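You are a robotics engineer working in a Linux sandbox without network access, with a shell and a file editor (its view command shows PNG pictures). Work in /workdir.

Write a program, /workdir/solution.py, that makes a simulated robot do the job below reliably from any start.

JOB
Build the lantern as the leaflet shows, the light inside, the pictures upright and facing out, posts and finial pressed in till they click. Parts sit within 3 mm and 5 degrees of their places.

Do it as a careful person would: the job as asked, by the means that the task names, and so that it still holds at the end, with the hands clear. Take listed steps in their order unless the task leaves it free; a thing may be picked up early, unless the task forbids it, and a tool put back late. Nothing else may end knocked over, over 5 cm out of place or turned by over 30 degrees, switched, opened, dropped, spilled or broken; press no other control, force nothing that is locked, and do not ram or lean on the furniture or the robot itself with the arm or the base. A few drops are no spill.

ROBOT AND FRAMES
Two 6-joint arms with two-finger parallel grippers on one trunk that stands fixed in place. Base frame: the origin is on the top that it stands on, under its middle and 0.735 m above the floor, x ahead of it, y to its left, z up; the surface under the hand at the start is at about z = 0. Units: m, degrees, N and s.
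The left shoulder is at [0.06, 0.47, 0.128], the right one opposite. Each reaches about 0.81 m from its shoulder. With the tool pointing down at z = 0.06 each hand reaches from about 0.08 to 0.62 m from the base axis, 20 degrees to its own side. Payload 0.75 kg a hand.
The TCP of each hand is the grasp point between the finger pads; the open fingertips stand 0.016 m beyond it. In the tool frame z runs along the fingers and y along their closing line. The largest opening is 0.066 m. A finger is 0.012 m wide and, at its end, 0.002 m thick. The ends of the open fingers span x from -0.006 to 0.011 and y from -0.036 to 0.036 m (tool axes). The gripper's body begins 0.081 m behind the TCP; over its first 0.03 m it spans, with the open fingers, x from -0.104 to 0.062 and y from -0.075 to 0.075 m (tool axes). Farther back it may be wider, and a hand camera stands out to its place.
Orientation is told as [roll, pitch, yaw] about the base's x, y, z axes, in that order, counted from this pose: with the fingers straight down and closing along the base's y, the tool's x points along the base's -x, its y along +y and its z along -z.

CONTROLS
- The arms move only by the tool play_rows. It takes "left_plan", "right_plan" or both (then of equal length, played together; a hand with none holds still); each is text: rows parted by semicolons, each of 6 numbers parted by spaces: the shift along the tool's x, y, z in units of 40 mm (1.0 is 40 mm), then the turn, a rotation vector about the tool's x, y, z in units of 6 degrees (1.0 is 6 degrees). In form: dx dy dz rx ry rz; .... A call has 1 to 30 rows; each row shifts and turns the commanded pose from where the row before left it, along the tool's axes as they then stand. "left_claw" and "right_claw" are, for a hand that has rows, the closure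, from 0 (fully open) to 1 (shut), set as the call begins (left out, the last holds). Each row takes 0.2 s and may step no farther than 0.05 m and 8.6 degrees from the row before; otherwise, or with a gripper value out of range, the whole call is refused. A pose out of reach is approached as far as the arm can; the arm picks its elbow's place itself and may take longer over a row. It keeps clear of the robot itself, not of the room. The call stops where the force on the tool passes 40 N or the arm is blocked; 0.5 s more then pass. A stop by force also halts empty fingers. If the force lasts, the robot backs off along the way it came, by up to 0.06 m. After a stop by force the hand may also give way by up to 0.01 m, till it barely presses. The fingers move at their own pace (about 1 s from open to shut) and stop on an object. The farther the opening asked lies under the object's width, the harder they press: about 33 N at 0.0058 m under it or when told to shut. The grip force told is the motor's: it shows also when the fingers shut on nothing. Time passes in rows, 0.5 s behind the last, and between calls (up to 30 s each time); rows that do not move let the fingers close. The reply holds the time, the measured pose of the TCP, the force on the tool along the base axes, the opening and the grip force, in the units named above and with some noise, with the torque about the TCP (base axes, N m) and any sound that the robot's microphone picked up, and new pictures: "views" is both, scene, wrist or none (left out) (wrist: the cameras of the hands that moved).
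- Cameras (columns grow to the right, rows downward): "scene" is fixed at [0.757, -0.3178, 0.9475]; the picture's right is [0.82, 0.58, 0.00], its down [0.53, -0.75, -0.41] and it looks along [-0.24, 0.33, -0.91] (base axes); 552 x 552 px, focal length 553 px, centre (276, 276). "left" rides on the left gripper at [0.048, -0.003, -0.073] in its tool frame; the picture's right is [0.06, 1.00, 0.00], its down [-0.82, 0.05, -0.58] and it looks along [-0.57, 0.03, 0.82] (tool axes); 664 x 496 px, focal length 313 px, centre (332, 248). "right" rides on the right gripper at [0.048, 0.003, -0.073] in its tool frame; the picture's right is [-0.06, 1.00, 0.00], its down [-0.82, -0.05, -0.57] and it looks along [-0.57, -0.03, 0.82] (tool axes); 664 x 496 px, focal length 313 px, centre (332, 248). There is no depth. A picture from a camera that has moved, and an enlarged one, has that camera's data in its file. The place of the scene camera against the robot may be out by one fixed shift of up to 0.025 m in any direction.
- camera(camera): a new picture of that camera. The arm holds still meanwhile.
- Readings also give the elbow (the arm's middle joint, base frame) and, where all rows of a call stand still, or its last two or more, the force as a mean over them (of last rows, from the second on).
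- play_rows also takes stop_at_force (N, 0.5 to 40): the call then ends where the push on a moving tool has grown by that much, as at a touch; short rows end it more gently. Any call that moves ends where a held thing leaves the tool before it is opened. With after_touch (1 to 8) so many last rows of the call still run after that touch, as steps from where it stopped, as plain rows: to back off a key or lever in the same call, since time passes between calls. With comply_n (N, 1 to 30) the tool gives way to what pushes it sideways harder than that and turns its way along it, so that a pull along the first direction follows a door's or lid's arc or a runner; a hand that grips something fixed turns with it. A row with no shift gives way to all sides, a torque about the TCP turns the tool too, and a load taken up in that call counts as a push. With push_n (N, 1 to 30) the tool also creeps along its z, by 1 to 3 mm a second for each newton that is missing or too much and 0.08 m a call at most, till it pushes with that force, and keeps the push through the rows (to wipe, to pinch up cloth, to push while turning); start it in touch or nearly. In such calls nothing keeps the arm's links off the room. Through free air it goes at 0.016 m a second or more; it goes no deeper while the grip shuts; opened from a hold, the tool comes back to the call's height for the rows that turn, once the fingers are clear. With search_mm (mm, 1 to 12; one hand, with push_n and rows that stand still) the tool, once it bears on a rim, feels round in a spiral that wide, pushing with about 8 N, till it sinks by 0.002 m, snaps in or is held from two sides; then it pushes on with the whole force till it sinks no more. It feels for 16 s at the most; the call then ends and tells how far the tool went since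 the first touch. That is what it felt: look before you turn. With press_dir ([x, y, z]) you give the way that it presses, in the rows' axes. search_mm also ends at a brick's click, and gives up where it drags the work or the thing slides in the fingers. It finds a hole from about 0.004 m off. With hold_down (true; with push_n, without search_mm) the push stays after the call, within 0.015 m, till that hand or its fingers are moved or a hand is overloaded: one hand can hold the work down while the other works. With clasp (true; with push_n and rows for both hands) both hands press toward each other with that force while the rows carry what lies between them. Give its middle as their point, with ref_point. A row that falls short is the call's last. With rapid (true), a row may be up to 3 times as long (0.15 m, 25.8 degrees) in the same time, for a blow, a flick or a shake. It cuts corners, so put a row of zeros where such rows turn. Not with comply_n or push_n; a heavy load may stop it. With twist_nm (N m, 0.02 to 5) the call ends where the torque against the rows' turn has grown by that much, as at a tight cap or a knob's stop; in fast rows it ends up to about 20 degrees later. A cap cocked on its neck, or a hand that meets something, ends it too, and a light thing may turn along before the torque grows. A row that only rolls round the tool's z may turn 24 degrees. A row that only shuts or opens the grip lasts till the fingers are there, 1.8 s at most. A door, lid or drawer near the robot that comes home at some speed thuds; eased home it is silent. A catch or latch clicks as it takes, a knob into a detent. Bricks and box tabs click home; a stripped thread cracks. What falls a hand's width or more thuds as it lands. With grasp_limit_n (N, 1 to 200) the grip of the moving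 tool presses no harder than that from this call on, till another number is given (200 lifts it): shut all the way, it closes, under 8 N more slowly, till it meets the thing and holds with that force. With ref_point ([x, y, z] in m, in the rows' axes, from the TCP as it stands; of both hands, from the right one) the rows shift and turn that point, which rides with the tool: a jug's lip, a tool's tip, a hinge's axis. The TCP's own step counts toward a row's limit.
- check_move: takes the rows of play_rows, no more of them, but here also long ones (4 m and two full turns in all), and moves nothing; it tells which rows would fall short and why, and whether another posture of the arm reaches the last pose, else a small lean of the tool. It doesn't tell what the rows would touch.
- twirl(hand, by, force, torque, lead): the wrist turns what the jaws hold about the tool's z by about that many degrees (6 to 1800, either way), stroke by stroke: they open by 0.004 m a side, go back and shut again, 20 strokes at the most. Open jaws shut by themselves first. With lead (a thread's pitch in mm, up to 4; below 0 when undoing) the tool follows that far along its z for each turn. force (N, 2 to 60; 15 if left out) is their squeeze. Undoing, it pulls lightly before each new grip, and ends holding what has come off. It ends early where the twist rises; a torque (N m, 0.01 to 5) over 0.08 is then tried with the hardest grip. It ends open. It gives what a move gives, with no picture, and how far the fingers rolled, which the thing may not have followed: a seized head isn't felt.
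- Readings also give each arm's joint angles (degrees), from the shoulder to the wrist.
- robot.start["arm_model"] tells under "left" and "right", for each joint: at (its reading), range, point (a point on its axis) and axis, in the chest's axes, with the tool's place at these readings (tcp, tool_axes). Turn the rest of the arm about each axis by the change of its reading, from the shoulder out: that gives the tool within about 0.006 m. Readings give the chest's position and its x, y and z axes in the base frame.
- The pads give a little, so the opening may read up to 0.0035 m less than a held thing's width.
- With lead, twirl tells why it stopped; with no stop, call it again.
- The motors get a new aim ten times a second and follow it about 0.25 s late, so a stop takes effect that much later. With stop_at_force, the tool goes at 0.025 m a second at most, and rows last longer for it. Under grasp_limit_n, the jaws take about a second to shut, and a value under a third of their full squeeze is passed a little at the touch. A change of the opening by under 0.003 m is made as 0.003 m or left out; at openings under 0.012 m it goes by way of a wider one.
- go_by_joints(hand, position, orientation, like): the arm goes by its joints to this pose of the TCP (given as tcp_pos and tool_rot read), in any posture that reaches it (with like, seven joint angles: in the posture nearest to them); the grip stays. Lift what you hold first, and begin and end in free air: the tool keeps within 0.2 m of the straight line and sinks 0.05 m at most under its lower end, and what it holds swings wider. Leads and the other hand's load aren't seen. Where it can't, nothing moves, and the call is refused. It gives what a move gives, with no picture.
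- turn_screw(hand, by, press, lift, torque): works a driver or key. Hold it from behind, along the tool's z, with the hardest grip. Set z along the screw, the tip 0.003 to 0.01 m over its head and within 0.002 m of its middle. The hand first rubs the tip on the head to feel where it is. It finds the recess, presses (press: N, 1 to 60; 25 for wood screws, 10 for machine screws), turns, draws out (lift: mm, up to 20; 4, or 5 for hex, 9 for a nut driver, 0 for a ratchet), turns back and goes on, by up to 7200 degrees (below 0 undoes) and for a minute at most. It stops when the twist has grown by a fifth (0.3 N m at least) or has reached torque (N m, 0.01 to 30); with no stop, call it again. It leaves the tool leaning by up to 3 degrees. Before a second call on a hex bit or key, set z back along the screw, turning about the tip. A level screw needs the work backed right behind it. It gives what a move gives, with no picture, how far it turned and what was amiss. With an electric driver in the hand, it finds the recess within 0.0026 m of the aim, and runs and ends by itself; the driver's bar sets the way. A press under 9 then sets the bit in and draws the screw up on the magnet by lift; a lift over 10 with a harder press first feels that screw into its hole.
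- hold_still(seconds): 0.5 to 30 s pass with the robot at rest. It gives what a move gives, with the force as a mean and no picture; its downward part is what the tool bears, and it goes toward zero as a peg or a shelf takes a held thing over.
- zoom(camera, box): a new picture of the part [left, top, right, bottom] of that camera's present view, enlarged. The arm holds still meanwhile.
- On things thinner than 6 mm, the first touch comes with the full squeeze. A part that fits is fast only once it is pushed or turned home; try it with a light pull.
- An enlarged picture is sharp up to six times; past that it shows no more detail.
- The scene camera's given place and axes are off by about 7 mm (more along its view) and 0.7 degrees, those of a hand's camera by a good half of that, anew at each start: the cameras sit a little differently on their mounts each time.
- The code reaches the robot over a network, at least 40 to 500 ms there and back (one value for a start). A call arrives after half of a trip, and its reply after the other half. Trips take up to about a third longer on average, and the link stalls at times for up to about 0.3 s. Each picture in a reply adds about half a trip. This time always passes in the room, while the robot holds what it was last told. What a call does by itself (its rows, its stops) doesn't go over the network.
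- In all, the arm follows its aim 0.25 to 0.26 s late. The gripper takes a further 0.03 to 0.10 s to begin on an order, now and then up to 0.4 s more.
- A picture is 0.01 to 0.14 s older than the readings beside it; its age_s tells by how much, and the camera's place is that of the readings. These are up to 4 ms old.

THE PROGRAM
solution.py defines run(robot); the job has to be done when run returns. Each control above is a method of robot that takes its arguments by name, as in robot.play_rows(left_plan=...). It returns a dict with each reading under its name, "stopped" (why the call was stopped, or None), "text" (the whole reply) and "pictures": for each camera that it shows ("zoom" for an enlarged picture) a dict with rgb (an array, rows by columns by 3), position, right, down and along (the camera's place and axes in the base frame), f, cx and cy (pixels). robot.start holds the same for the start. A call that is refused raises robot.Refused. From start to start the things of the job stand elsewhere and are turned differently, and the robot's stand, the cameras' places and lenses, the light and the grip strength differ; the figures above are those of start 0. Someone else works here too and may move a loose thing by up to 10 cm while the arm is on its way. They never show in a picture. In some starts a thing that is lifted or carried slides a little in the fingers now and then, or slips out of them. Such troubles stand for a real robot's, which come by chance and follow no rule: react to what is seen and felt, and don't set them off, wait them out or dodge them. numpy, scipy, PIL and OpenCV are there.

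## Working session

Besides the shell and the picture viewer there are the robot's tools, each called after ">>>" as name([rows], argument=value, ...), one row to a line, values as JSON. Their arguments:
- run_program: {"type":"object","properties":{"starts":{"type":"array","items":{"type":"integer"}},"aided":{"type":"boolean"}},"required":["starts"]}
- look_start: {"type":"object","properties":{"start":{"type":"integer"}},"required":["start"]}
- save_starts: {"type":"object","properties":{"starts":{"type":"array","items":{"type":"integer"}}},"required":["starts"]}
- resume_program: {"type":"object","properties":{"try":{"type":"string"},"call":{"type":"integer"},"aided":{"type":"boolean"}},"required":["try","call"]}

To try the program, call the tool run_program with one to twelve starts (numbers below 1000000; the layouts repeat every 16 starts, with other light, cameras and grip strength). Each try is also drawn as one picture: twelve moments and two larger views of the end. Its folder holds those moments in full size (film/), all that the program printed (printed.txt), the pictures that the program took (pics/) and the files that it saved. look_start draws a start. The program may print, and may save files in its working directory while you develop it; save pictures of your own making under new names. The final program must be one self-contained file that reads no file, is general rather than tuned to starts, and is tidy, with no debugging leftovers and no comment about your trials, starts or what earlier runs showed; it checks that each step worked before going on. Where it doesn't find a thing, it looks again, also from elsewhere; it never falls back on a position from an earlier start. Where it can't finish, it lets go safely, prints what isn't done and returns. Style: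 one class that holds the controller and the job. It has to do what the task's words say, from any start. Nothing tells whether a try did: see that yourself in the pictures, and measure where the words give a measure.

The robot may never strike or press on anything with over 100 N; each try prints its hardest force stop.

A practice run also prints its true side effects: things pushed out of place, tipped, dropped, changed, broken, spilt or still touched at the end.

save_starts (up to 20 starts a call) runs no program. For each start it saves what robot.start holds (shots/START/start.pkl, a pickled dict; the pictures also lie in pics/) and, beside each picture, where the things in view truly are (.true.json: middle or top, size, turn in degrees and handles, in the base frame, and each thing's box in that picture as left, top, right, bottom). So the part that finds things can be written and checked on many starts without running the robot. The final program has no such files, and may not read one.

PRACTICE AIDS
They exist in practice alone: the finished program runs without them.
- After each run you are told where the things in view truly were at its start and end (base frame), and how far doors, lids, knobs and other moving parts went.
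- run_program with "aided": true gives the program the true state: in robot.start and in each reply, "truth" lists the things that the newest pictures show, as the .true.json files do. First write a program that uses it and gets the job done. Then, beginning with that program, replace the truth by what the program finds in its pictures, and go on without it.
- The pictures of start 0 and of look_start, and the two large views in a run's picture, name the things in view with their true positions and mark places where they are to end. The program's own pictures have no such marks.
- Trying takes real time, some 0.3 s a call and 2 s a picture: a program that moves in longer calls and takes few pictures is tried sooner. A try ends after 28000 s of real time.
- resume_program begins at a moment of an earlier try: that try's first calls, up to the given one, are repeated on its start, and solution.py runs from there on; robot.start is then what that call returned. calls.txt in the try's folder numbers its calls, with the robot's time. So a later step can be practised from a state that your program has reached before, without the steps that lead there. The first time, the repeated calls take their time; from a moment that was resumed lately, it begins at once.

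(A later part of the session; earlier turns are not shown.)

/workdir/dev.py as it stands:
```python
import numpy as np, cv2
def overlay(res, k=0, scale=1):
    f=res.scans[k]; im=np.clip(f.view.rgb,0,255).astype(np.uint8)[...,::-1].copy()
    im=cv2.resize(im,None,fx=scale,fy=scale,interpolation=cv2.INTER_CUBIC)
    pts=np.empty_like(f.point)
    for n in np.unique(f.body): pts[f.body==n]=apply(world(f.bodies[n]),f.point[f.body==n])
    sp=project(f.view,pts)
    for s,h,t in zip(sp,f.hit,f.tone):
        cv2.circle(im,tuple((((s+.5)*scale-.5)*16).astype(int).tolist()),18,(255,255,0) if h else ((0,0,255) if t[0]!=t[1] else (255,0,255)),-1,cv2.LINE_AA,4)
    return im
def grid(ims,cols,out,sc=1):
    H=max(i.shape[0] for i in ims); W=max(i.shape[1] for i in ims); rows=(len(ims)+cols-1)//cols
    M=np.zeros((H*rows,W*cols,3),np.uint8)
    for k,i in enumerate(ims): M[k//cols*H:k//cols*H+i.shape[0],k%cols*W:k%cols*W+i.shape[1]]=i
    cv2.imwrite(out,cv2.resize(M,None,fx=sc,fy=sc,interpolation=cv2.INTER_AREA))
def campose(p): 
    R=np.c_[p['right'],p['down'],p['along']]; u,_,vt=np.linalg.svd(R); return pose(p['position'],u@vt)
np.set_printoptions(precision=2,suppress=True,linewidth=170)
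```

```bash
cd /workdir && ls && cp -r src src_036 2>/dev/null; wc -l src/*.py && cat build.sh
```

```text
G.json
__pycache__
ba.py
build.sh
c_parts_dev.py
dev.py
drift.py
dry.py
e1.py
e2.py
ev.sh
exp_head.py
fin.py
geofit.py
kin.py
mont.py
off.py
picof.py
pics
pst.py
runs
shots
show.sh
solution.py
src
src_024
src_025
src_026
src_028
src_029
src_030
src_033
src_034
src_035
start0
sub.py
t1.py
t10.py
t11.py
t12.py
t13.py
t14.py
t15.py
t16.py
t17.py
t18.py
t19.py
t2.py
t20.py
t21.py
t22.py
t23.py
t24.py
t25.py
t26.py
t3.py
t30.py
t31.py
t32.py
t33.py
t34.py
t35.py
t36.py
t37.py
t38.py
t4.py
t5.py
t6.py
t7.py
t8.py
t9.py
tools_m.py
v
zdev.py
zexp.py
zexp_drop.py
zexp_full.py
   105 src/a_head.py
    78 src/b_mesh.py
   270 src/c_parts.py
   338 src/d_vision.py
   156 src/e_arm.py
   300 src/f_robot.py
   349 src/g_sight.py
   381 src/h_hand.py
   135 src/j_job.py
  2112 total
#!/bin/bash
cd /workdir; cat src/*.py > solution.py
if [ "$1" = dev ]; then python3 - <<'P'
s=open('zdev.py').read().replace("exec(open('/workdir/zexp.py').read())",open('zexp.py').read()).replace("exec(open('/workdir/dev.py').read())",open('dev.py').read())
open('solution.py','a').write(s)
P
fi
python3 -m py_compile solution.py && wc -l solution.py
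```

```bash
cd /workdir && cat src/a_head.py src/b_mesh.py src/c_parts.py
```

```text
"""Builds the lantern kit with two soft arms.

Every part has a small solid model. Fitting the edges of these models to the pictures tells
where the parts and the hands truly are; the arms are then steered by what is left to go.
"""
import contextlib
import itertools
from collections import Counter
from operator import attrgetter, itemgetter
from types import SimpleNamespace

import cv2
import numpy as np
from scipy import ndimage
from scipy.linalg import block_diag
from scipy.sparse.csgraph import dijkstra
from scipy.spatial.distance import cdist
from scipy.spatial.transform import Rotation

MM = 0.001
DEG = np.pi / 180
HANDS = ("left", "right")
X, Y, Z = np.eye(3)
DOWN = np.diag([-1.0, 1.0, -1.0])
FIRST, COST = itemgetter(0), attrgetter("cost")
SETBACKS = RuntimeError, np.linalg.LinAlgError


# ---------------------------------------------------------------- poses

def unit(v):
    return np.asarray(v, float) / max(np.linalg.norm(v), 1e-12)


def turn(vector):
    """Rotation matrix of a rotation vector."""
    return cv2.Rodrigues(np.asarray(vector, float))[0]


def turn_vector(rot):
    return Rotation.from_matrix(rot).as_rotvec()


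def about_z(a):
    c, s = np.cos(a), np.sin(a)
    return np.array([[c, -s, 0], [s, c, 0], [0, 0, 1]])


def about_y(a):
    c, s = np.cos(a), np.sin(a)
    return np.array([[c, 0, s], [0, 1, 0], [-s, 0, c]])


def pose(place=(0, 0, 0), rot=None):
    out = np.eye(4)
    out[:3, 3] = place
    if rot is not None:
        out[:3, :3] = rot
    return out


def inverse(a):
    return pose(-a[:3, :3].T @ a[:3, 3], a[:3, :3].T)


def apply(a, points):
    return np.asarray(points, float) @ a[:3, :3].T + a[:3, 3]


def shifted(a, shift):
    return pose(a[:3, 3] + shift, a[:3, :3])


def nudged(a, step):
    """The pose shifted by step[:3] and turned about its own origin by step[3:]."""
    return pose(a[:3, 3] + step[:3], turn(step[3:]) @ a[:3, :3])


def step_between(a, b):
    return np.r_[b[:3, 3] - a[:3, 3], turn_vector(b[:3, :3] @ a[:3, :3].T)]


def pivoted(lever):
    """Takes a small step about a pivot to the step of a frame that lies a lever away from it."""
    return np.block([[np.eye(3), np.cross(lever, np.eye(3))], [np.zeros((3, 3)), np.eye(3)]])


def spread(mm, deg):
    """Covariance of a pose from its uncertainties in mm and degrees."""
    return np.diag(np.r_[np.broadcast_to(mm, 3) * MM, np.broadcast_to(deg, 3) * DEG] ** 2)


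def node(name, at, mesh=None, parent=None, **more):
    """A frame in the world, with the solid that it carries; `at` is its pose in the parent."""
    return SimpleNamespace(name=name, at=at, mesh=mesh, parent=parent, **more)


def world(item):
    return item.at if item.parent is None else world(item.parent) @ item.at


def rides_on(item, other):
    return item is not None and (item is other or rides_on(item.parent, other))


# ---------------------------------------------------------------- solid models (mm)

GREEN, HOLE, WHITE, GREY, BLACK, BOARD, WOOD, GOLD, OTHER = range(9)


def ring(points, z, at=(0, 0)):
    points = np.asarray(points, float)
    return np.c_[points + at, np.full(len(points), float(z))]


def circle(radius, sides=24):
    angle = np.arange(sides) * 2 * np.pi / sides
    return radius * np.c_[np.cos(angle), np.sin(angle)]


def oblong(half_x, half_y=None, corner=0.0):
    half = np.array([half_x, half_x if half_y is None else half_y])
    signs = np.array([(1, 1), (-1, 1), (-1, -1), (1, -1)])
    if not corner:
        return signs * half
    arc = circle(corner, 16)
    return np.array([signs[k] * (half - corner) + arc[(4 * k + i) % 16]
                     for k in range(4) for i in range(5)])


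def walls(rings, tone):
    """Faces between rings; rising rings face outward, sinking ones line a pit."""
    return [(tone, [np.array([a[i - 1], a[i], b[i], b[i - 1]])])
            for a, b in zip(rings, rings[1:]) for i in range(len(a))]


def solid(rings, tone, pits=()):
    top = [rings[-1]] + [pit[0] for pit in pits]
    return walls(rings, tone) + [(tone, top), (tone, [rings[0][::-1]])]


def pit(rings, tone):
    """A chamfered mouth in green, then a shaft with a floor."""
    return walls(rings[:2], GREEN) + walls(rings[1:], tone) + [(tone, [rings[-1]])]


def lathe(profile, tone, sides=24, pits=()):
    return solid([ring(circle(r, sides), z) for r, z in profile], tone, pits)


def block(low, high, tone):
    low, high = np.array(low, float), np.array(high, float)
    outline = oblong(*(high - low)[:2] / 2)
    return solid([ring(outline, z, (low + high)[:2] / 2) for z in (low[2], high[2])], tone)


def mesh_of(faces):
    """Indexes the faces' corners and finds each edge with the faces on its two sides."""
    index, corners, loops, normals, sides = {}, [], [], [], {}
    for number, (_, face) in enumerate(faces):
        loops.append([])
        for loop in face:
            ids = []
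            for point in loop:
                key = tuple(np.round(point, 4))
                if key not in index:
                    index[key] = len(corners)
                    corners.append(point)
                ids.append(index[key])
            loops[-1].append(np.array(ids))
            for a, b in zip(ids, ids[1:] + ids[:1]):
                if a != b:
                    sides.setdefault((min(a, b), max(a, b)), []).append(number)
        normals.append(unit(np.cross(face[0], np.roll(face[0], -1, axis=0)).sum(axis=0)))
    corners, normals = np.array(corners) * MM, np.array(normals)
    pairs = np.array([(f[0], f[-1]) for f in sides.values()])
    bend = (normals[pairs[:, 0]] * normals[pairs[:, 1]]).sum(axis=1)
    return SimpleNamespace(
        corners=corners, loops=loops, normals=normals, tones=np.array([f[0] for f in faces]),
        anchors=corners[[loop[0][0] for loop in loops]], edges=np.array(list(sides)), pairs=pairs,
        sharp=(bend < np.cos(33 * DEG)) | (pairs[:, 0] == pairs[:, 1]))




# ---------------------------------------------------------------- the kit (mm)

PITCH, POST_BODY, PANEL_SIZE, ROOF_TOP = 38.0, 80.0, (3.1, 67.2, 79.0), 37.3
CORNERS = oblong(PITCH)
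ALL_ROUND, QUARTER_ROUND = range(0, 360, 30), range(0, 90, 30)
# The slack in a resting part's height (mm) and tilt (degrees).
FLAT, LYING, LEANING = (0.3, 1), (0.8, 3), (5, 9)


def kind(faces, boxes, **more):
    """A solid to look for, with boxes (low, high, corner radius) to keep clear of.

    A loose part also has: the areas of its coloured patches, the share of its outline that a good fit finds, its
    middle and radius, the ways it can rest (tilt, height of the middle, yaws, slack), the width at which it is
    gripped, how many turns about its axis are alike, and how deep it enters its seat. One that clicks has the
    push (N) that a grip on its sides can give, and the height of a ledge on which the fingertips can bear instead.
    """
    boxes = np.array([np.r_[np.add(low, high) / 2, np.subtract(high, low) / 2, corner] for low, high, corner in boxes])
    return dict(mesh=mesh_of(faces), boxes=boxes * MM, **more)


def column(half, low, high, corner=0.0):
    return (-half, -half, low), (half, half, high), corner


def board_kind():
    wood = solid([ring(oblong(149.8, 299.5), z) for z in (-11, -3.5)], WOOD)
    return kind(wood + [(BOARD, [ring(oblong(146.5, 297), 0)])], [((-150, -300, -11), (150, 300, 0), 0)])


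def base_kind():
    sockets = [[ring(oblong(h), z, at) for h, z in ((5.38, 0), (4.17, -1.6), (4.17, -11))] for at in CORNERS]
    recess = [ring(circle(r, 32), z) for r, z in ((24, 0), (22.5, -1.3), (22.5, -10))]
    body = [ring(oblong(h, corner=c), z) for h, c, z in ((52, 6, -18), (52, 6, -10.01), (50, 4, -10), (50, 4, 0))]
    faces = solid(body, GREEN, sockets + [recess]) + pit(recess, GREEN)
    return kind(faces + [face for socket in sockets for face in pit(socket, HOLE)], [column(52, -18, 0, 6)],
                patches={GREEN: 0.011}, good=0.85, middle=Z * 20 * MM, radius=0.09,
                rests=[(0, 38, ALL_ROUND, FLAT)])


def post_kind():
    def section(half):
        side = np.array([(8, -half), (4, -half), (4, half), (8, half), (8, 8)])
        return np.vstack([side @ turn(Z * k * np.pi / 2)[:2, :2].T for k in range(4)])

    body = solid([ring(section(h), z) for h, z in ((1.85, 0), (1.85, POST_BODY - 3.1), (3.35, POST_BODY))], GREEN)
    pin = lathe([(3.1, POST_BODY), (3.1, POST_BODY + 5), (1.5, POST_BODY + 7)], GREEN, 16)
    tenon = solid([ring(oblong(h), z) for h, z in ((2.8, -9), (4, -7.5), (4, 0))], GREEN)
    return kind(body + pin + tenon, [column(8, 0, POST_BODY), column(3.5, -9, POST_BODY + 7)],
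                patches={GREEN: 0.0016}, good=0.76, middle=Z * 40 * MM, radius=0.05,
                rests=[(90, 8, ALL_ROUND, LYING), (78, 15, ALL_ROUND, LEANING), (102, 15, ALL_ROUND, LEANING),
                       (0, 51, QUARTER_ROUND, LYING)],
                width=0.016, turns=4, entry=0.009, push=36, ledge=POST_BODY)


def roof_kind():
    holes = [[ring(circle(3.6, 12), z, at) for z in (5, 0)] for at in CORNERS]
    plate = solid([ring(oblong(52, corner=6), z) for z in (0, 5)], GREEN, holes)
    cap = solid([ring(oblong(31), 5), ring(oblong(14), 22)], GREEN)
    bore = [ring(circle(r, 16), ROOF_TOP - depth) for r, depth in ((5, 0), (4.1, 1.3), (4.1, 11))]
    neck = lathe([(12, 22), (12, ROOF_TOP)], GREEN, pits=[bore])
    faces = plate + cap + neck + pit(bore, HOLE) + [face for hole in holes for face in walls(hole, HOLE)]
    return kind(faces, [column(52, 0, 5, 6), column(27, 5, 12), column(21, 12, 17), column(15, 17, 22),
                        column(12, 22, ROOF_TOP, 12)],
                patches={GREEN: 0.011}, good=0.85, middle=Z * 10 * MM, radius=0.075,
                rests=[(0, 10, QUARTER_ROUND, FLAT), (0, 12, QUARTER_ROUND, LEANING)],
                width=0.024, turns=4, entry=0.007)


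def puck_kind():
    faces = lathe([(22, 0), (22, 22.4)], WHITE, 32) + lathe([(9.1, 22.4), (7.8, 28), (4.6, 32)], GOLD, 16)
    return kind(faces, [column(22, 0, 22.4, 22), column(9, 22.4, 34, 9)],
                patches={GOLD: 2.5e-4, WHITE: 0.0018}, good=0.8, middle=Z * 20 * MM, radius=0.03,
                rests=[(0, 20, (0, 5), FLAT), (22, 25, ALL_ROUND[::2], LEANING), (90, 22, ALL_ROUND, LEANING)],
                width=0.044, turns=48, entry=0.01)


def finial_kind():
    profile = [(2.6, -9), (3.9, -7.5), (3.9, 0), (9, 0), (9, 10), (7, 13), (4, 13.2), (6.7, 15.6),
               (7.8, 19.6), (6, 24.6), (1, 27)]
    return kind(lathe(profile, GOLD, 16), [column(4, -9, 0, 4), column(9, 0, 13, 9), column(7.5, 13, 26, 7.5)],
                patches={GOLD: 4e-4}, good=0.78, middle=Z * 10 * MM, radius=0.02,
                rests=[(91, 9, ALL_ROUND, LYING), (70, 11, ALL_ROUND, LEANING), (112, 11, ALL_ROUND, LEANING)],
                width=0.018, turns=48, entry=0.009, push=20, ledge=13)


def block_kind(size, tone, corner=0.0):
    x, y, z = size
    return kind(solid([ring(oblong(x / 2, y / 2, corner), level) for level in (0, z)], tone),
                [((-x / 2, -y / 2, 0), (x / 2, y / 2, z), corner)])


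def panel_kind():
    return block_kind(PANEL_SIZE, WHITE) | dict(
        patches={WHITE: 0.005}, good=0.9, middle=Z * 40 * MM, radius=0.05,
        rests=[(50, 27, ALL_ROUND, LEANING), (20, 38, ALL_ROUND, LEANING), (0, 40, ALL_ROUND[:6], LYING),
               (90, 1.5, ALL_ROUND[:6], FLAT)],
        width=0.003, turns=1, entry=0.08)


KINDS = dict(board=board_kind(), base=base_kind(), post=post_kind(), roof=roof_kind(), puck=puck_kind(),
             finial=finial_kind(), panel=panel_kind(),
             holder=block_kind((24, 24, 11), GREY, 2), rack=block_kind((10.2, 75, 14), BLACK),
             leaflet=kind(block((-4, -205, 0), (0, 205, 310), WHITE), [((-50, -212, 0), (4, 212, 315), 0)]))

# Places on the board, from the middle of its top.
POST_HOLDERS = [(x, y) for y in (-125, -195) for x in (7, 85)]
PANEL_RACKS = [(x, y) for y in (128.1, 230.3) for x in (0, 85)]
FINIAL_HOLDER = (-95, 130)
BOARD_TOP = 11 * MM


def thing(name, at, parent=None):
    return node(name, at, parent=parent, tracked=True, masks=True, cov=spread(0.3, 0.3), home=None, seat=None,
                lost=False, studied=True, clicked=False, seated=False, **KINDS[name])


def doubt(part, mm, deg):
    """Covariance of a part's pose, in its parent's axes.

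    The base stands flat, round parts are not spun, and what is held turns about the fingertips.
    """
    axis = np.r_[0, 0, 0, part.at[:3, 2]]
    keep = np.eye(6) - 0.99 * np.outer(axis, axis) * (part.name in ("puck", "finial"))
    if part.name == "base":
        keep = np.diag((1, 1, 0.005, 0.005, 0.005, 1))
    if part.parent.name in HANDS:
        keep = pivoted(part.at[:3, 3] - PINCH) @ keep
    return keep @ spread(mm, deg) @ keep.T


# ---------------------------------------------------------------- the gripper (mm, tool frame)

PINCH = np.array([3.5, 0, 12]) * MM
WIDEST, OPENING, RELEASE = 0.066, 0.016, 0.012
BACK, LIFT, HOVER, SLIDE = 0.04, 0.035, 0.024, 0.03
HEADROOM = 0.04
PLAIN, DETOUR = 7, 2.5
# How far (mm, degrees) a part may be off, in the order tried: in the fingers, where it lies, in a rack, in its seat.
SLIDES = [((1, 0.5, 1), (1, 2, 1)), ((4, 0.6, 4), (2, 10, 4)), ((10, 1, 10), (10, 20, 10))]
STRAYS = [(1.5, 2), (4, 6), (8, 12)]
LEANS = [((0.5, 1.5, 0.5), (0.5, 3, 1)), ((1.5, 3, 1), (1, 8, 2))]
SEATINGS = [((0.7, 0.7, 2), 1.5), ((2, 2, 5), 4)]
JOLT = 2, 2
TRIES, DARING = 8, 6 * MM
CLICKING, HANDED_OVER = ("post", "finial"), ("post", "panel")
# Depth of a panel's leading corner in its groove (mm), its shift toward the other post (mm), and its slant (degrees).
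PANEL_ENTRY = [(-4, 1.2, 5), (-2, 1.2, 5), (0, 1.2, 5), (1.5, 1, 5), (3, 0, 5), (4, -1, 5), (5.5, -1.8, 5),
               (7, -2.2, 5), (9, -2.2, 4), (11, -1.8, 3), (13, -1, 2)]


def pinch(point, bearing, tilt, roll=0):
    """The tool's pose on a part when it pinches a point; a positive tilt has the camera on top."""
    rot = about_z(bearing * DEG) @ turn(X * roll * DEG) @ about_y(tilt * DEG) @ DOWN
    return pose(np.multiply(point, MM) - rot @ PINCH, rot)


def leaning(tilt):
    return (tilt / 50) ** 2 + np.clip(-tilt / 30, 0, 1)


def over_ledge(height, tilt):
    """The pinch on a part's axis that has the lowest corner of the fingertips just over a ledge."""
    return pinch((0, 0, height + 1.5 + 4 * np.cos(tilt * DEG) + 5 * np.sin(abs(tilt) * DEG)), 0, tilt)


# (dislike, tool pose on the part)
GRIPS = dict(
    puck=[(leaning(tilt) + abs(roll) / 4, pinch((0, 0, 19), 0, tilt, roll))
          for tilt in range(-65, 66, 5) for roll in (0, -12, 12)]
    + [(leaning(tilt) + 5, pinch((0, 0, 20), bearing, tilt, roll))
       for tilt in range(-50, 51, 2) if abs(tilt) > 12 for bearing in (0, 2.5, 5) for roll in (-18, -13, 13, 18)],
    post=[(leaning(tilt), pinch((0, 0, 66), 0, tilt)) for tilt in range(-120, 121, 10)]
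    + [(5, pinch((0, 0, z), 0, tilt)) for z in (40, 14) for tilt in range(-150, 151, 15)],
    roof=[(leaning(tilt), pinch((0, 0, 31), bearing, tilt))
          for tilt in range(-50, 51, 10) for bearing in range(0, 90, 15)],
    finial=[(leaning(tilt) / 2, pinch((0, 0, 9), 0, tilt)) for tilt in range(-140, 141, 10)]
    + [(leaning(tilt) / 2 + abs(roll) / 6, pinch((0, 0, 5), 0, tilt, roll))
       for tilt in range(-150, 151, 10) for roll in (-30, -15, 15, 30)],
    panel=[((slant / 70) ** 2 + abs(y) / 60 + 0.3 * (side * (square + slant) < 0),
            pinch((0, y, z), 90 * side, side * (square + slant)))
           for y, z, square in ((0, 69, 0), (20, 69, 15), (-20, 69, -15), (24, 42, 90), (-24, 42, -90), (0, 10, 180))
           for slant in range(-75, 76, 15) for side in (1, -1)])


def finger_section(back):
    """Low x, high x, inner y and outer y of a finger that far back from its tip."""
    x0, x1 = -1.35 - 0.372 * min(back, 68), 8.65 + 0.198 * min(back, 68) + np.interp(back, (28, 42, 70), (0, 8, 3))
    return x0, x1, min(0.104 * back, 7), min(1.1 + 0.446 * back, 26)


def finger_mesh(side, backs):
    rings = []
    for back in backs:
        x0, x1, y0, y1 = finger_section(back)
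        rings.append(ring([(x1, y1 * side), (x0, y1 * side), (x0, y0 * side), (x1, y0 * side)][::side], 16 - back))
    return mesh_of(solid(rings, BLACK))


def finger_balls():
    balls = []
    for back in (1, 4, 8, 13, 19, 26, 34, 43, 53, 64, 77, 90):
        x0, x1, y0, y1 = finger_section(back)
        radius = (y1 - y0) / 2 + 0.3
        balls += [(x, (y0 + y1) / 2, 16 - back, radius) for x in np.linspace(x0 + radius, x1 - radius, 3)]
    return np.array(balls) * MM


FINGER_BALLS = finger_balls()
PALM_BALLS = MM * np.array(
    [(x, y, -92, 13) for x in (-10, 10) for y in np.linspace(-54, 54, 7)]
    + [(x, y, z, 7) for x in (-16, 0, 16) for y in (-69, 69) for z in (-87, -98)]
    + [(x, y, z, 16) for x, z in ((-96, -111), (-78, -119)) for y in (-9, 9)]
    + [(51, 0, -79, 13), (34, 0, -88, 10), (-55, 0, -122, 16), (-32, 0, -122, 20),
       (0, 0, -125, 30), (0, 0, -160, 31), (0, 0, -200, 38)])
PALM = mesh_of(block((-23, -75, -104), (23, 75, -81), BLACK) + block((-110, -22, -134), (-45, 22, -96), BLACK)
               + block((-45, -25, -225), (28, 25, -104), BLACK))
LENS = mesh_of(block((30, -9, -90), (62, 9, -69), BLACK))
FOREARM = mesh_of(block((-30, -30, -20), (30, 30, 300), BLACK))


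def finger_pair(gap):
    finger = FINGER_BALLS + (0, gap / 2, 0, 0)
    return finger, finger * (1, -1, 1, 1)


def hand_balls(gap):
    """Balls (x, y, z, radius) that fill the gripper."""
    return np.vstack([*finger_pair(gap), PALM_BALLS])


def part_balls(part):
    """Points on the edges of a part's boxes, as balls without a radius."""
    points = []
    for box in part.boxes:
        half = box[3:6] - 0.3 * box[6] * (X + Y)
        steps = [np.linspace(-h, h, 2 + int(h / 0.012)) for h in half]
        points += [(*(box[:3] + p), 0) for p in itertools.product(*steps) if np.isclose(np.abs(p), half).sum() > 1]
    return np.array(points)


def placed(at, balls):
    return np.c_[apply(at, balls[:, :3]), balls[:, 3]]


def boxes_of(things):
    """The things' boxes in the world: axes, middles, half sizes and corner radii."""
    rows = [(world(t)[:3, :3], apply(world(t), box[:3]), box[3:6], box[6]) for t in things for box in t.boxes]
    return [np.array(v) for v in zip(*rows)]


def all_gaps(balls, boxes):
    """How far each ball is from each box."""
    axes, middles, halves, corners = boxes
    local = balls[:, :3] @ np.hstack(axes) - np.einsum("bi,bij->bj", middles, axes).ravel()
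    beyond = np.abs(local.reshape(len(balls), -1, 3)) - halves
    x, y, z = beyond[..., 0] + corners, beyond[..., 1] + corners, beyond[..., 2]
    flat = np.hypot(np.maximum(x, 0), np.maximum(y, 0)) + np.minimum(np.maximum(x, y), 0) - corners
    return np.hypot(np.maximum(flat, 0), np.maximum(z, 0)) + np.minimum(np.maximum(flat, z), 0) - balls[:, 3:]


def gaps(balls, boxes, table=True):
    """How far each ball is from the nearest box or the table."""
    return np.minimum(all_gaps(balls, boxes).min(axis=1), balls[:, 2] - balls[:, 3] if table else np.inf)


def gap_between(a, b):
    return (cdist(a[:, :3], b[:, :3]) - a[:, 3:] - b[:, 3]).min()
```

```bash
cd /workdir && cat src/d_vision.py
```

```text
# ---------------------------------------------------------------- fitting models to pictures

NEAR = 0.01
# The share of its outline that shows a thing to be where it was expected.
FOUND = 0.55
# With fewer edge samples than this, a thing counts as hidden.
HIDDEN = 12
#                 green hole white grey black board wood gold other
BRIGHTNESS = np.array([3, 0, 7, 6, 1, 3, 5, 4, 3])


def hues(rgb):
    """How green, golden and wood-coloured each colour is, from 0 to 1."""
    r, g, b = rgb[..., 0], rgb[..., 1], rgb[..., 2]
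    green = np.clip(((g - np.maximum(r, b)) / (g + 12) - 0.08) / 0.1, 0, 1)
    warm = (r - b) / (r + 12)
    return green, np.clip((warm - 0.5) / 0.14, 0, 1), np.clip((warm - 0.24) / 0.1, 0, 1)


def view_of(picture, camera):
    rgb = cv2.GaussianBlur(picture["rgb"].astype(np.float32), (0, 0), 0.8)
    return SimpleNamespace(camera=camera, rgb=rgb, f=picture["f"], size=rgb.shape[1::-1],
                           centre=np.array([picture["cx"], picture["cy"]]) - 0.5)


def pixels(view, local):
    return view.centre + view.f * local[..., :2] / np.maximum(local[..., 2:], NEAR / 2)


def project(view, points):
    return pixels(view, apply(inverse(world(view.camera)), points))


def frustum(view):
    """Planes (a, b, c, d) in the camera's frame that are positive inside the picture."""
    (cx, cy), (w, h), f = view.centre, view.size, view.f
    return np.array([(0, 0, 1, -NEAR), (f, 0, cx + 2, 0), (-f, 0, w + 1 - cx, 0),
                     (0, f, cy + 2, 0), (0, -f, h + 1 - cy, 0)])


def clipped(loop, planes):
    for plane in planes:
        level = loop @ plane[:3] + plane[3]
        if len(loop) == 0 or level.min() >= 0:
            continue
        kept = []
        for i in range(len(loop)):
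            if (level[i - 1] < 0) != (level[i] < 0):
                kept.append(loop[i - 1] + (loop[i] - loop[i - 1]) * level[i - 1] / (level[i - 1] - level[i]))
            if level[i] >= 0:
                kept.append(loop[i])
        loop = np.array(kept).reshape(-1, 3)
    return loop


def render(view, bodies):
    """Which face of which body each pixel shows. The last face stands for the background."""
    w, h = view.size
    nearness = np.zeros((h, w), np.float32)
    shown = np.full((h, w), -1, np.int32)
    us = ((np.arange(w) - view.centre[0]) / view.f).astype(np.float32)
    vs = ((np.arange(h) - view.centre[1]) / view.f).astype(np.float32)[:, None]
    eye, bounds = inverse(world(view.camera)), frustum(view)
    table, seen = [], []
    for number, body in enumerate(bodies):
        mesh, at = body.mesh, eye @ world(body)
        corners = apply(at, mesh.corners)
        outside = corners @ bounds[:, :3].T + bounds[:, 3] < 0
        if outside.all(axis=0).any():
            continue
        normals = mesh.normals @ at[:3, :3].T
        offsets = (normals * apply(at, mesh.anchors)).sum(axis=1)
        seen.append((number, corners, offsets < 0))
        spots, astray = pixels(view, corners), outside.any(axis=1)
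        for face in np.flatnonzero(offsets < -1e-6):
            ids = mesh.loops[face]
            if astray[ids[0]].any():
                if outside[ids[0]].all(axis=0).any():
                    continue
                loops = [pixels(view, clipped(corners[i], bounds)) for i in ids]
                loops = [loop for loop in loops if len(loop) > 2]
                if not loops:
                    continue
            else:
                loops = [spots[i] for i in ids]
            x0, y0 = np.maximum(loops[0].min(axis=0), 0).astype(int)
            x1, y1 = np.minimum(loops[0].max(axis=0) + 2, (w, h)).astype(int)
            if x1 <= x0 or y1 <= y0:
                continue
            mask = np.zeros((y1 - y0, x1 - x0), np.uint8)
            cv2.fillPoly(mask, [((loop - (x0, y0)) * 16).astype(np.int32) for loop in loops], 1, shift=4)
            plane = (normals[face] / offsets[face]).astype(np.float32)
            near = plane[0] * us[x0:x1] + plane[2] + plane[1] * vs[y0:y1]
            near = np.minimum(near, 1 / max(corners[ids[0], 2].min(), NEAR))
            front = (mask > 0) & (near > nearness[y0:y1, x0:x1])
            nearness[y0:y1, x0:x1][front] = near[front]
            shown[y0:y1, x0:x1][front] = len(table)
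            table.append((number, mesh.tones[face], *plane))
    table = np.array(table + [(-1, OTHER, 0, 0, 1e-3)])
    return SimpleNamespace(face=shown, body=table[:, 0].astype(int), tone=table[:, 1].astype(int),
                           plane=table[:, 2:], seen=seen)


def edge_samples(view, bodies, gap=7):
    """Points on the model edges that should show, with the tones on their two sides."""
    drawn, bounds, parts = render(view, bodies), frustum(view), []
    for number, corners, front in drawn.seen:
        mesh = bodies[number].mesh
        if not bodies[number].tracked:
            continue
        facing = front[mesh.pairs].sum(axis=1)
        ids = np.flatnonzero((facing == 1) | ((facing == 2) & mesh.sharp))
        a, b = corners[mesh.edges[ids, 0]], corners[mesh.edges[ids, 1]]
        la, lb = (c @ bounds[:, :3].T + bounds[:, 3] for c in (a, b))
        cut = la / np.where(la == lb, 1, la - lb)
        t0, t1 = np.where(la < 0, cut, 0).max(axis=1), np.where(lb < 0, cut, 1).min(axis=1)
        inside = (t1 > t0) & ~((la < 0) & (lb < 0)).any(axis=1)
        ids, a, b, t0, t1 = (v[inside] for v in (ids, a, b, t0, t1))
        first, last = a + (b - a) * t0[:, None], a + (b - a) * t1[:, None]
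        run = pixels(view, last) - pixels(view, first)
        length = np.linalg.norm(run, axis=1)
        count = np.where(length > 1.5, np.clip(np.round(length / gap), 1, 40), 0).astype(int)
        of = np.repeat(np.arange(len(ids)), count)
        share = (np.arange(len(of)) - np.repeat(np.cumsum(count) - count, count) + 0.5) / count[of]
        share = share * first[of, 2] / (share * first[of, 2] + (1 - share) * last[of, 2])
        parts.append((np.full(len(of), number), ids[of], t0[of] + share * (t1 - t0)[of],
                      first[of] + share[:, None] * (last - first)[of],
                      run[of][:, ::-1] * (1, -1) / length[of, None], np.minimum(length / gap, 1)[of]))
    if not parts:
        return None
    body, edge, share, local, normal, weight = (np.concatenate(v) for v in zip(*parts))
    spot = pixels(view, local)
    keep = ((spot > 4) & (spot < np.array(view.size) - 5)).all(axis=1)

    def face_at(offset):
        u, v = np.clip(np.round(spot + offset * normal), 0, np.array(view.size) - 1).astype(int).T
        return drawn.face[v, u]

    faces = np.c_[face_at(-2), face_at(2)]
    owner, tone, planes = drawn.body[faces], drawn.tone[faces], drawn.plane[faces]
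    depth = local[:, 2:] / np.maximum((planes * local[:, None]).sum(axis=2), 1e-6)
    own = owner == body[:, None]
    ahead = local[:, 2:] - depth
    keep &= own.any(axis=1) & (ahead < np.where(own, 4 * MM, 1.5 * MM)).all(axis=1)
    keep &= (own & (np.abs(ahead) < 4 * MM)).any(axis=1)
    bend = (planes[:, 0] * planes[:, 1]).sum(axis=1) / np.linalg.norm(planes, axis=2).prod(axis=1)
    alike = tone[:, 0] == tone[:, 1]
    keep &= ~alike | (bend < 0.85) | (np.abs(ahead).max(axis=1) > 5 * MM)
    keep &= ~(alike & np.isin(tone[:, 0], (HOLE, BLACK, GOLD, WOOD)))
    masked = np.array([not b.tracked and b.masks for b in bodies] + [False])
    for offset in (-7, 7):
        near = face_at(offset)
        keep &= ~(masked[drawn.body[near]] & ((drawn.plane[near] * local).sum(axis=1) > 1))
    if not keep.any():
        return None
    point = apply(world(view.camera), local)
    for number in np.unique(body):
        point[body == number] = apply(inverse(world(bodies[number])), point[body == number])
    return SimpleNamespace(view=view, bodies=bodies, body=body[keep], edge=edge[keep], share=share[keep],
                           point=point[keep], spot=spot[keep], normal=normal[keep], tone=tone[keep],
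                           weight=(weight * np.where(alike, 0.4, 1))[keep], scale=view.f / local[keep, 2])


def scan(found, reach):
    """Scores, along each sample's normal, how much the picture looks like its edge."""
    steps = np.arange(-reach - 3, reach + 4, dtype=np.float32)
    along = found.normal[:, ::-1] * (1, -1)
    colour = 0
    for side in (-1.5, 0, 1.5):
        grid = ((found.spot + side * along)[:, None] + steps[:, None] * found.normal[:, None]).astype(np.float32)
        colour = colour + cv2.remap(found.view.rgb, grid[..., 0], grid[..., 1], cv2.INTER_LINEAR,
                                    borderMode=cv2.BORDER_REPLICATE) / 3
    slope = np.linalg.norm(colour[:, 2:] - colour[:, :-2], axis=2)
    low, mid, high = slope[:, 1:-3], slope[:, 2:-2], slope[:, 3:-1]
    peak = (mid >= low) & (mid > high)
    found.offset = steps[3:-3] + np.where(peak, (high - low) / np.maximum(2 * (2 * mid - low - high), 1e-6), 0)
    green, gold, wood = hues(colour)
    light, plain = colour.mean(axis=2), (1 - green) * (1 - wood)
    dark = np.clip((75 - light) / 25, 0, 1)
    match = np.stack([np.maximum(green, np.clip((22 - light) / 10, 0, 1)), np.clip((110 - light) / 25, 0, 1),
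                      np.maximum(plain, 0.5 * (1 - green) * (1 - gold)), plain,
                      np.maximum(plain * np.clip((125 - light) / 25, 0, 1), dark * (1 - green)), plain,
                      np.maximum(wood * (1 - 0.6 * gold), 0.3 * plain), np.maximum(gold, 0.5 * wood), 1 + 0 * plain])
    rows = np.arange(len(light))
    (a, b), before, after = found.tone.T, slice(None, -6), slice(6, None)
    score = peak * mid / (mid + 0.12 * light[:, 3:-3] + 4) * (mid > 3.5)
    score = score * match[a, rows, before] * match[b, rows, after]
    for this, other, part in ((a, b, before), (b, a, after)):
        vague = (this == OTHER) & np.isin(other, (GREEN, GOLD))
        score[vague] *= 1 - 0.8 * match[other, rows, part][vague]
    calm = np.minimum(*(ndimage.correlate1d(slope, np.r_[np.ones(4), np.zeros(9)][::way] / 4, mode="nearest")
                        for way in (1, -1)))[:, 2:-2]
    pale = (found.tone.min(axis=1) == WHITE) & (found.tone.max(axis=1) == OTHER)
    score[pale] *= np.clip(mid / (calm + 1e-3) - 2.5, 0, 1)[pale]
    rise = (BRIGHTNESS[b] - BRIGHTNESS[a]) * ((found.tone != OTHER).all(axis=1) | (found.tone == BLACK).any(axis=1))
    coloured = np.isin(found.tone, (GREEN, GOLD, WOOD)).any(axis=1) & ~(found.tone == HOLE).any(axis=1)
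    wrong = (light[:, after] - light[:, before]) * rise[:, None] < 0
    penalty = np.where(coloured, 1, np.where((found.tone == WHITE).any(axis=1), 0.5, 0.1))
    found.score = (score * np.where(wrong, penalty[:, None], 1)).astype(np.float32)
    return found


def linearised(found, free):
    """How far each sample has moved along its normal, and how the free frames would move it."""
    view, points = found.view, np.empty_like(found.point)
    signs = np.zeros((len(points), len(free)))
    for number in np.unique(found.body):
        body, mine = found.bodies[number], found.body == number
        points[mine] = apply(world(body), found.point[mine])
        signs[mine] = [int(rides_on(body, item)) - int(rides_on(view.camera, item)) for item in free]
    camera = world(view.camera)
    local = apply(inverse(camera), points)
    moved = ((pixels(view, local) - found.spot) * found.normal).sum(axis=1)
    pull = np.c_[found.normal, -(found.normal * local[:, :2]).sum(axis=1) / local[:, 2]]
    pull = (pull * view.f / local[:, 2:]) @ camera[:3, :3].T
    columns = []
    for k, item in enumerate(free):
        axes = np.eye(3) if item.parent is None else world(item.parent)[:3, :3]
        lever = np.cross(points - world(item)[:3, 3], pull)
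        columns.append(signs[:, k:k + 1] * np.c_[pull @ axes, lever @ axes])
    return moved, np.hstack(columns)


def coarse(views, bodies, item, cov, seed=0, most=110):
    """Searches the uncertain range of one frame for the pose at which most edges agree."""
    root, dice, tables = np.linalg.cholesky(cov), np.random.default_rng(seed), []
    for view in views:
        found = edge_samples(view, bodies, gap=10)
        if found is None:
            continue
        rates = linearised(found, [item])[1] @ root
        sway = np.linalg.norm(rates, axis=1)
        use = (sway > 1e-6) & ((found.tone[:, 0] != found.tone[:, 1]) | (found.tone[:, 0] == WHITE))
        if use.any():
            reach = int(np.clip(3 * np.percentile(sway[use], 90), 8, most))
            score = np.pad(scan(found, reach).score[use], ((0, 0), (most - reach + 12,) * 2))
            tables.append((rates[use], score * found.weight[use, None], np.maximum(found.scale[use] * MM / 4, 1)))
    if not tables:
        return
    rates, score, coarseness = (np.concatenate(v) for v in zip(*tables))
    pick = dice.permutation(len(rates))[:500]
    rates, score = rates[pick].astype(np.float32), score[pick]
    sway, rows = np.sqrt((rates ** 2).sum(axis=1).mean()), np.arange(len(pick))[:, None]
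    best, size, count = np.zeros((1, 6)), 1.3, 4000
    while True:
        blur = max(1.5, 0.22 * sway * size)
        soft = np.zeros_like(score)
        for width, share in ((blur * 1.6, 0.35), (blur, 0.35), (blur * 0.5, 0.3)):
            soft += share * ndimage.maximum_filter1d(score, 2 * int(width) + 1, axis=1)
        tries = np.vstack([best, best[dice.integers(len(best), size=count)] + size * dice.normal(size=(count, 6))])
        columns = np.clip(rates @ tries.T.astype(np.float32) + most + 12.5, 0, score.shape[1] - 1).astype(np.int16)
        merit = soft[rows, columns].sum(axis=0)
        merit = merit / max(merit.max(), 1e-6) - 0.003 * (tries ** 2).sum(axis=1)
        best = tries[np.argsort(-merit)[:25]]
        if blur <= 1.5:
            break
        size, count = size * 0.5, 2000
    item.at = nudged(item.at, root @ best[0])


def fit(views, bodies, priors, reaches=(12, 6)):
    """Moves the frames in priors, a list of (frame, expected pose, covariance), onto the pictures."""
    free = [item for item, _, _ in priors]
    stiff = np.zeros((6 * len(free),) * 2)
    for k, (_, _, cov) in enumerate(priors):
        stiff[6 * k:6 * k + 6, 6 * k:6 * k + 6] = np.linalg.inv(cov)
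    normal, scans = stiff, []
    for reach in reaches:
        scans = [scan(s, reach + 2) for s in (edge_samples(view, bodies) for view in views) if s is not None]
        for width in np.geomspace(reach / 2, max(1.0, reach / 6), 6):
            normal = stiff.copy()
            pull = stiff @ np.concatenate([step_between(item.at, mean) for item, mean, _ in priors])
            for found in scans:
                moved, rates = linearised(found, free)
                slack = np.hypot(width, 0.15 * MM * found.scale)
                miss = found.offset - moved[:, None]
                merit = found.score / (1 + (miss / slack[:, None]) ** 2) ** 2
                rows, best = np.arange(len(miss)), merit.argmax(axis=1)
                found.miss, found.merit = miss[rows, best], merit[rows, best]
                close = np.abs(found.miss) < np.hypot(1.6, 0.45 * MM * found.scale)
                found.hit = close & (found.score[rows, best] > 0.12)
                weight = found.weight * found.merit / (1 + (0.3 * MM * found.scale) ** 2)
                normal += rates.T @ (rates * weight[:, None])
                pull += rates.T @ (weight * found.miss)
            for item, step in zip(free, np.linalg.solve(normal, pull).reshape(-1, 6)):
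                item.at = nudged(item.at, step)
    return SimpleNamespace(scans=scans, free=free, cov=np.linalg.inv(normal))


def support(result, wanted, view=None):
    """The share of the wanted bodies' outline that the pictures bear out, and its length."""
    hits = total = 0.0
    for found in result.scans:
        if view is None or found.view is view:
            mine = np.array([any(b is w for w in wanted) for b in found.bodies])[found.body]
            mine &= found.tone[:, 0] != found.tone[:, 1]
            hits += found.weight[mine & found.hit].sum()
            total += found.weight[mine].sum()
    return hits / max(total, 1e-6), total


def evidence(share, length):
    """About the log odds that something is where a fit has it, from its support."""
    return 0.4 * length * (share - FOUND)


def sure(part, share):
    """Whether this share of its outline shows a part to be where it was not expected."""
    return share > (FOUND + part.good) / 2


def glance(views, bodies, item, wanted):
    """The support for the wanted bodies about where they are; nothing is moved."""
    expected = item.at
    result = fit(views, bodies, [(item, expected, spread(1, 1))])
    item.at = expected
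    return support(result, wanted)


def widening(cov):
    return [cov, 3 * cov, 6 * cov]


def lock_on(views, bodies, item, wanted, ranges, enough=0.8):
    """Searches ever wider ranges, given as covariances, for one frame till the views bear the wanted bodies out."""
    expected, tries = item.at, []
    for (level, cov), afresh in itertools.product(enumerate(ranges), (True, False)):
        item.at = expected if afresh else max(tries, key=FIRST)[2]
        coarse(views, bodies, item, cov if afresh else cov / 2, seed=len(tries))
        share, length = support(fit(views, bodies, [(item, expected, 2 * cov)], (8,)), wanted)
        off = step_between(expected, item.at)
        tries.append((evidence(share, length) - 2 * level - off @ np.linalg.solve(cov, off) / 2, share, item.at, cov))
        if share > enough and length > 15:
            break
    _, share, item.at, item.cov = max(tries, key=FIRST)
    return share
```

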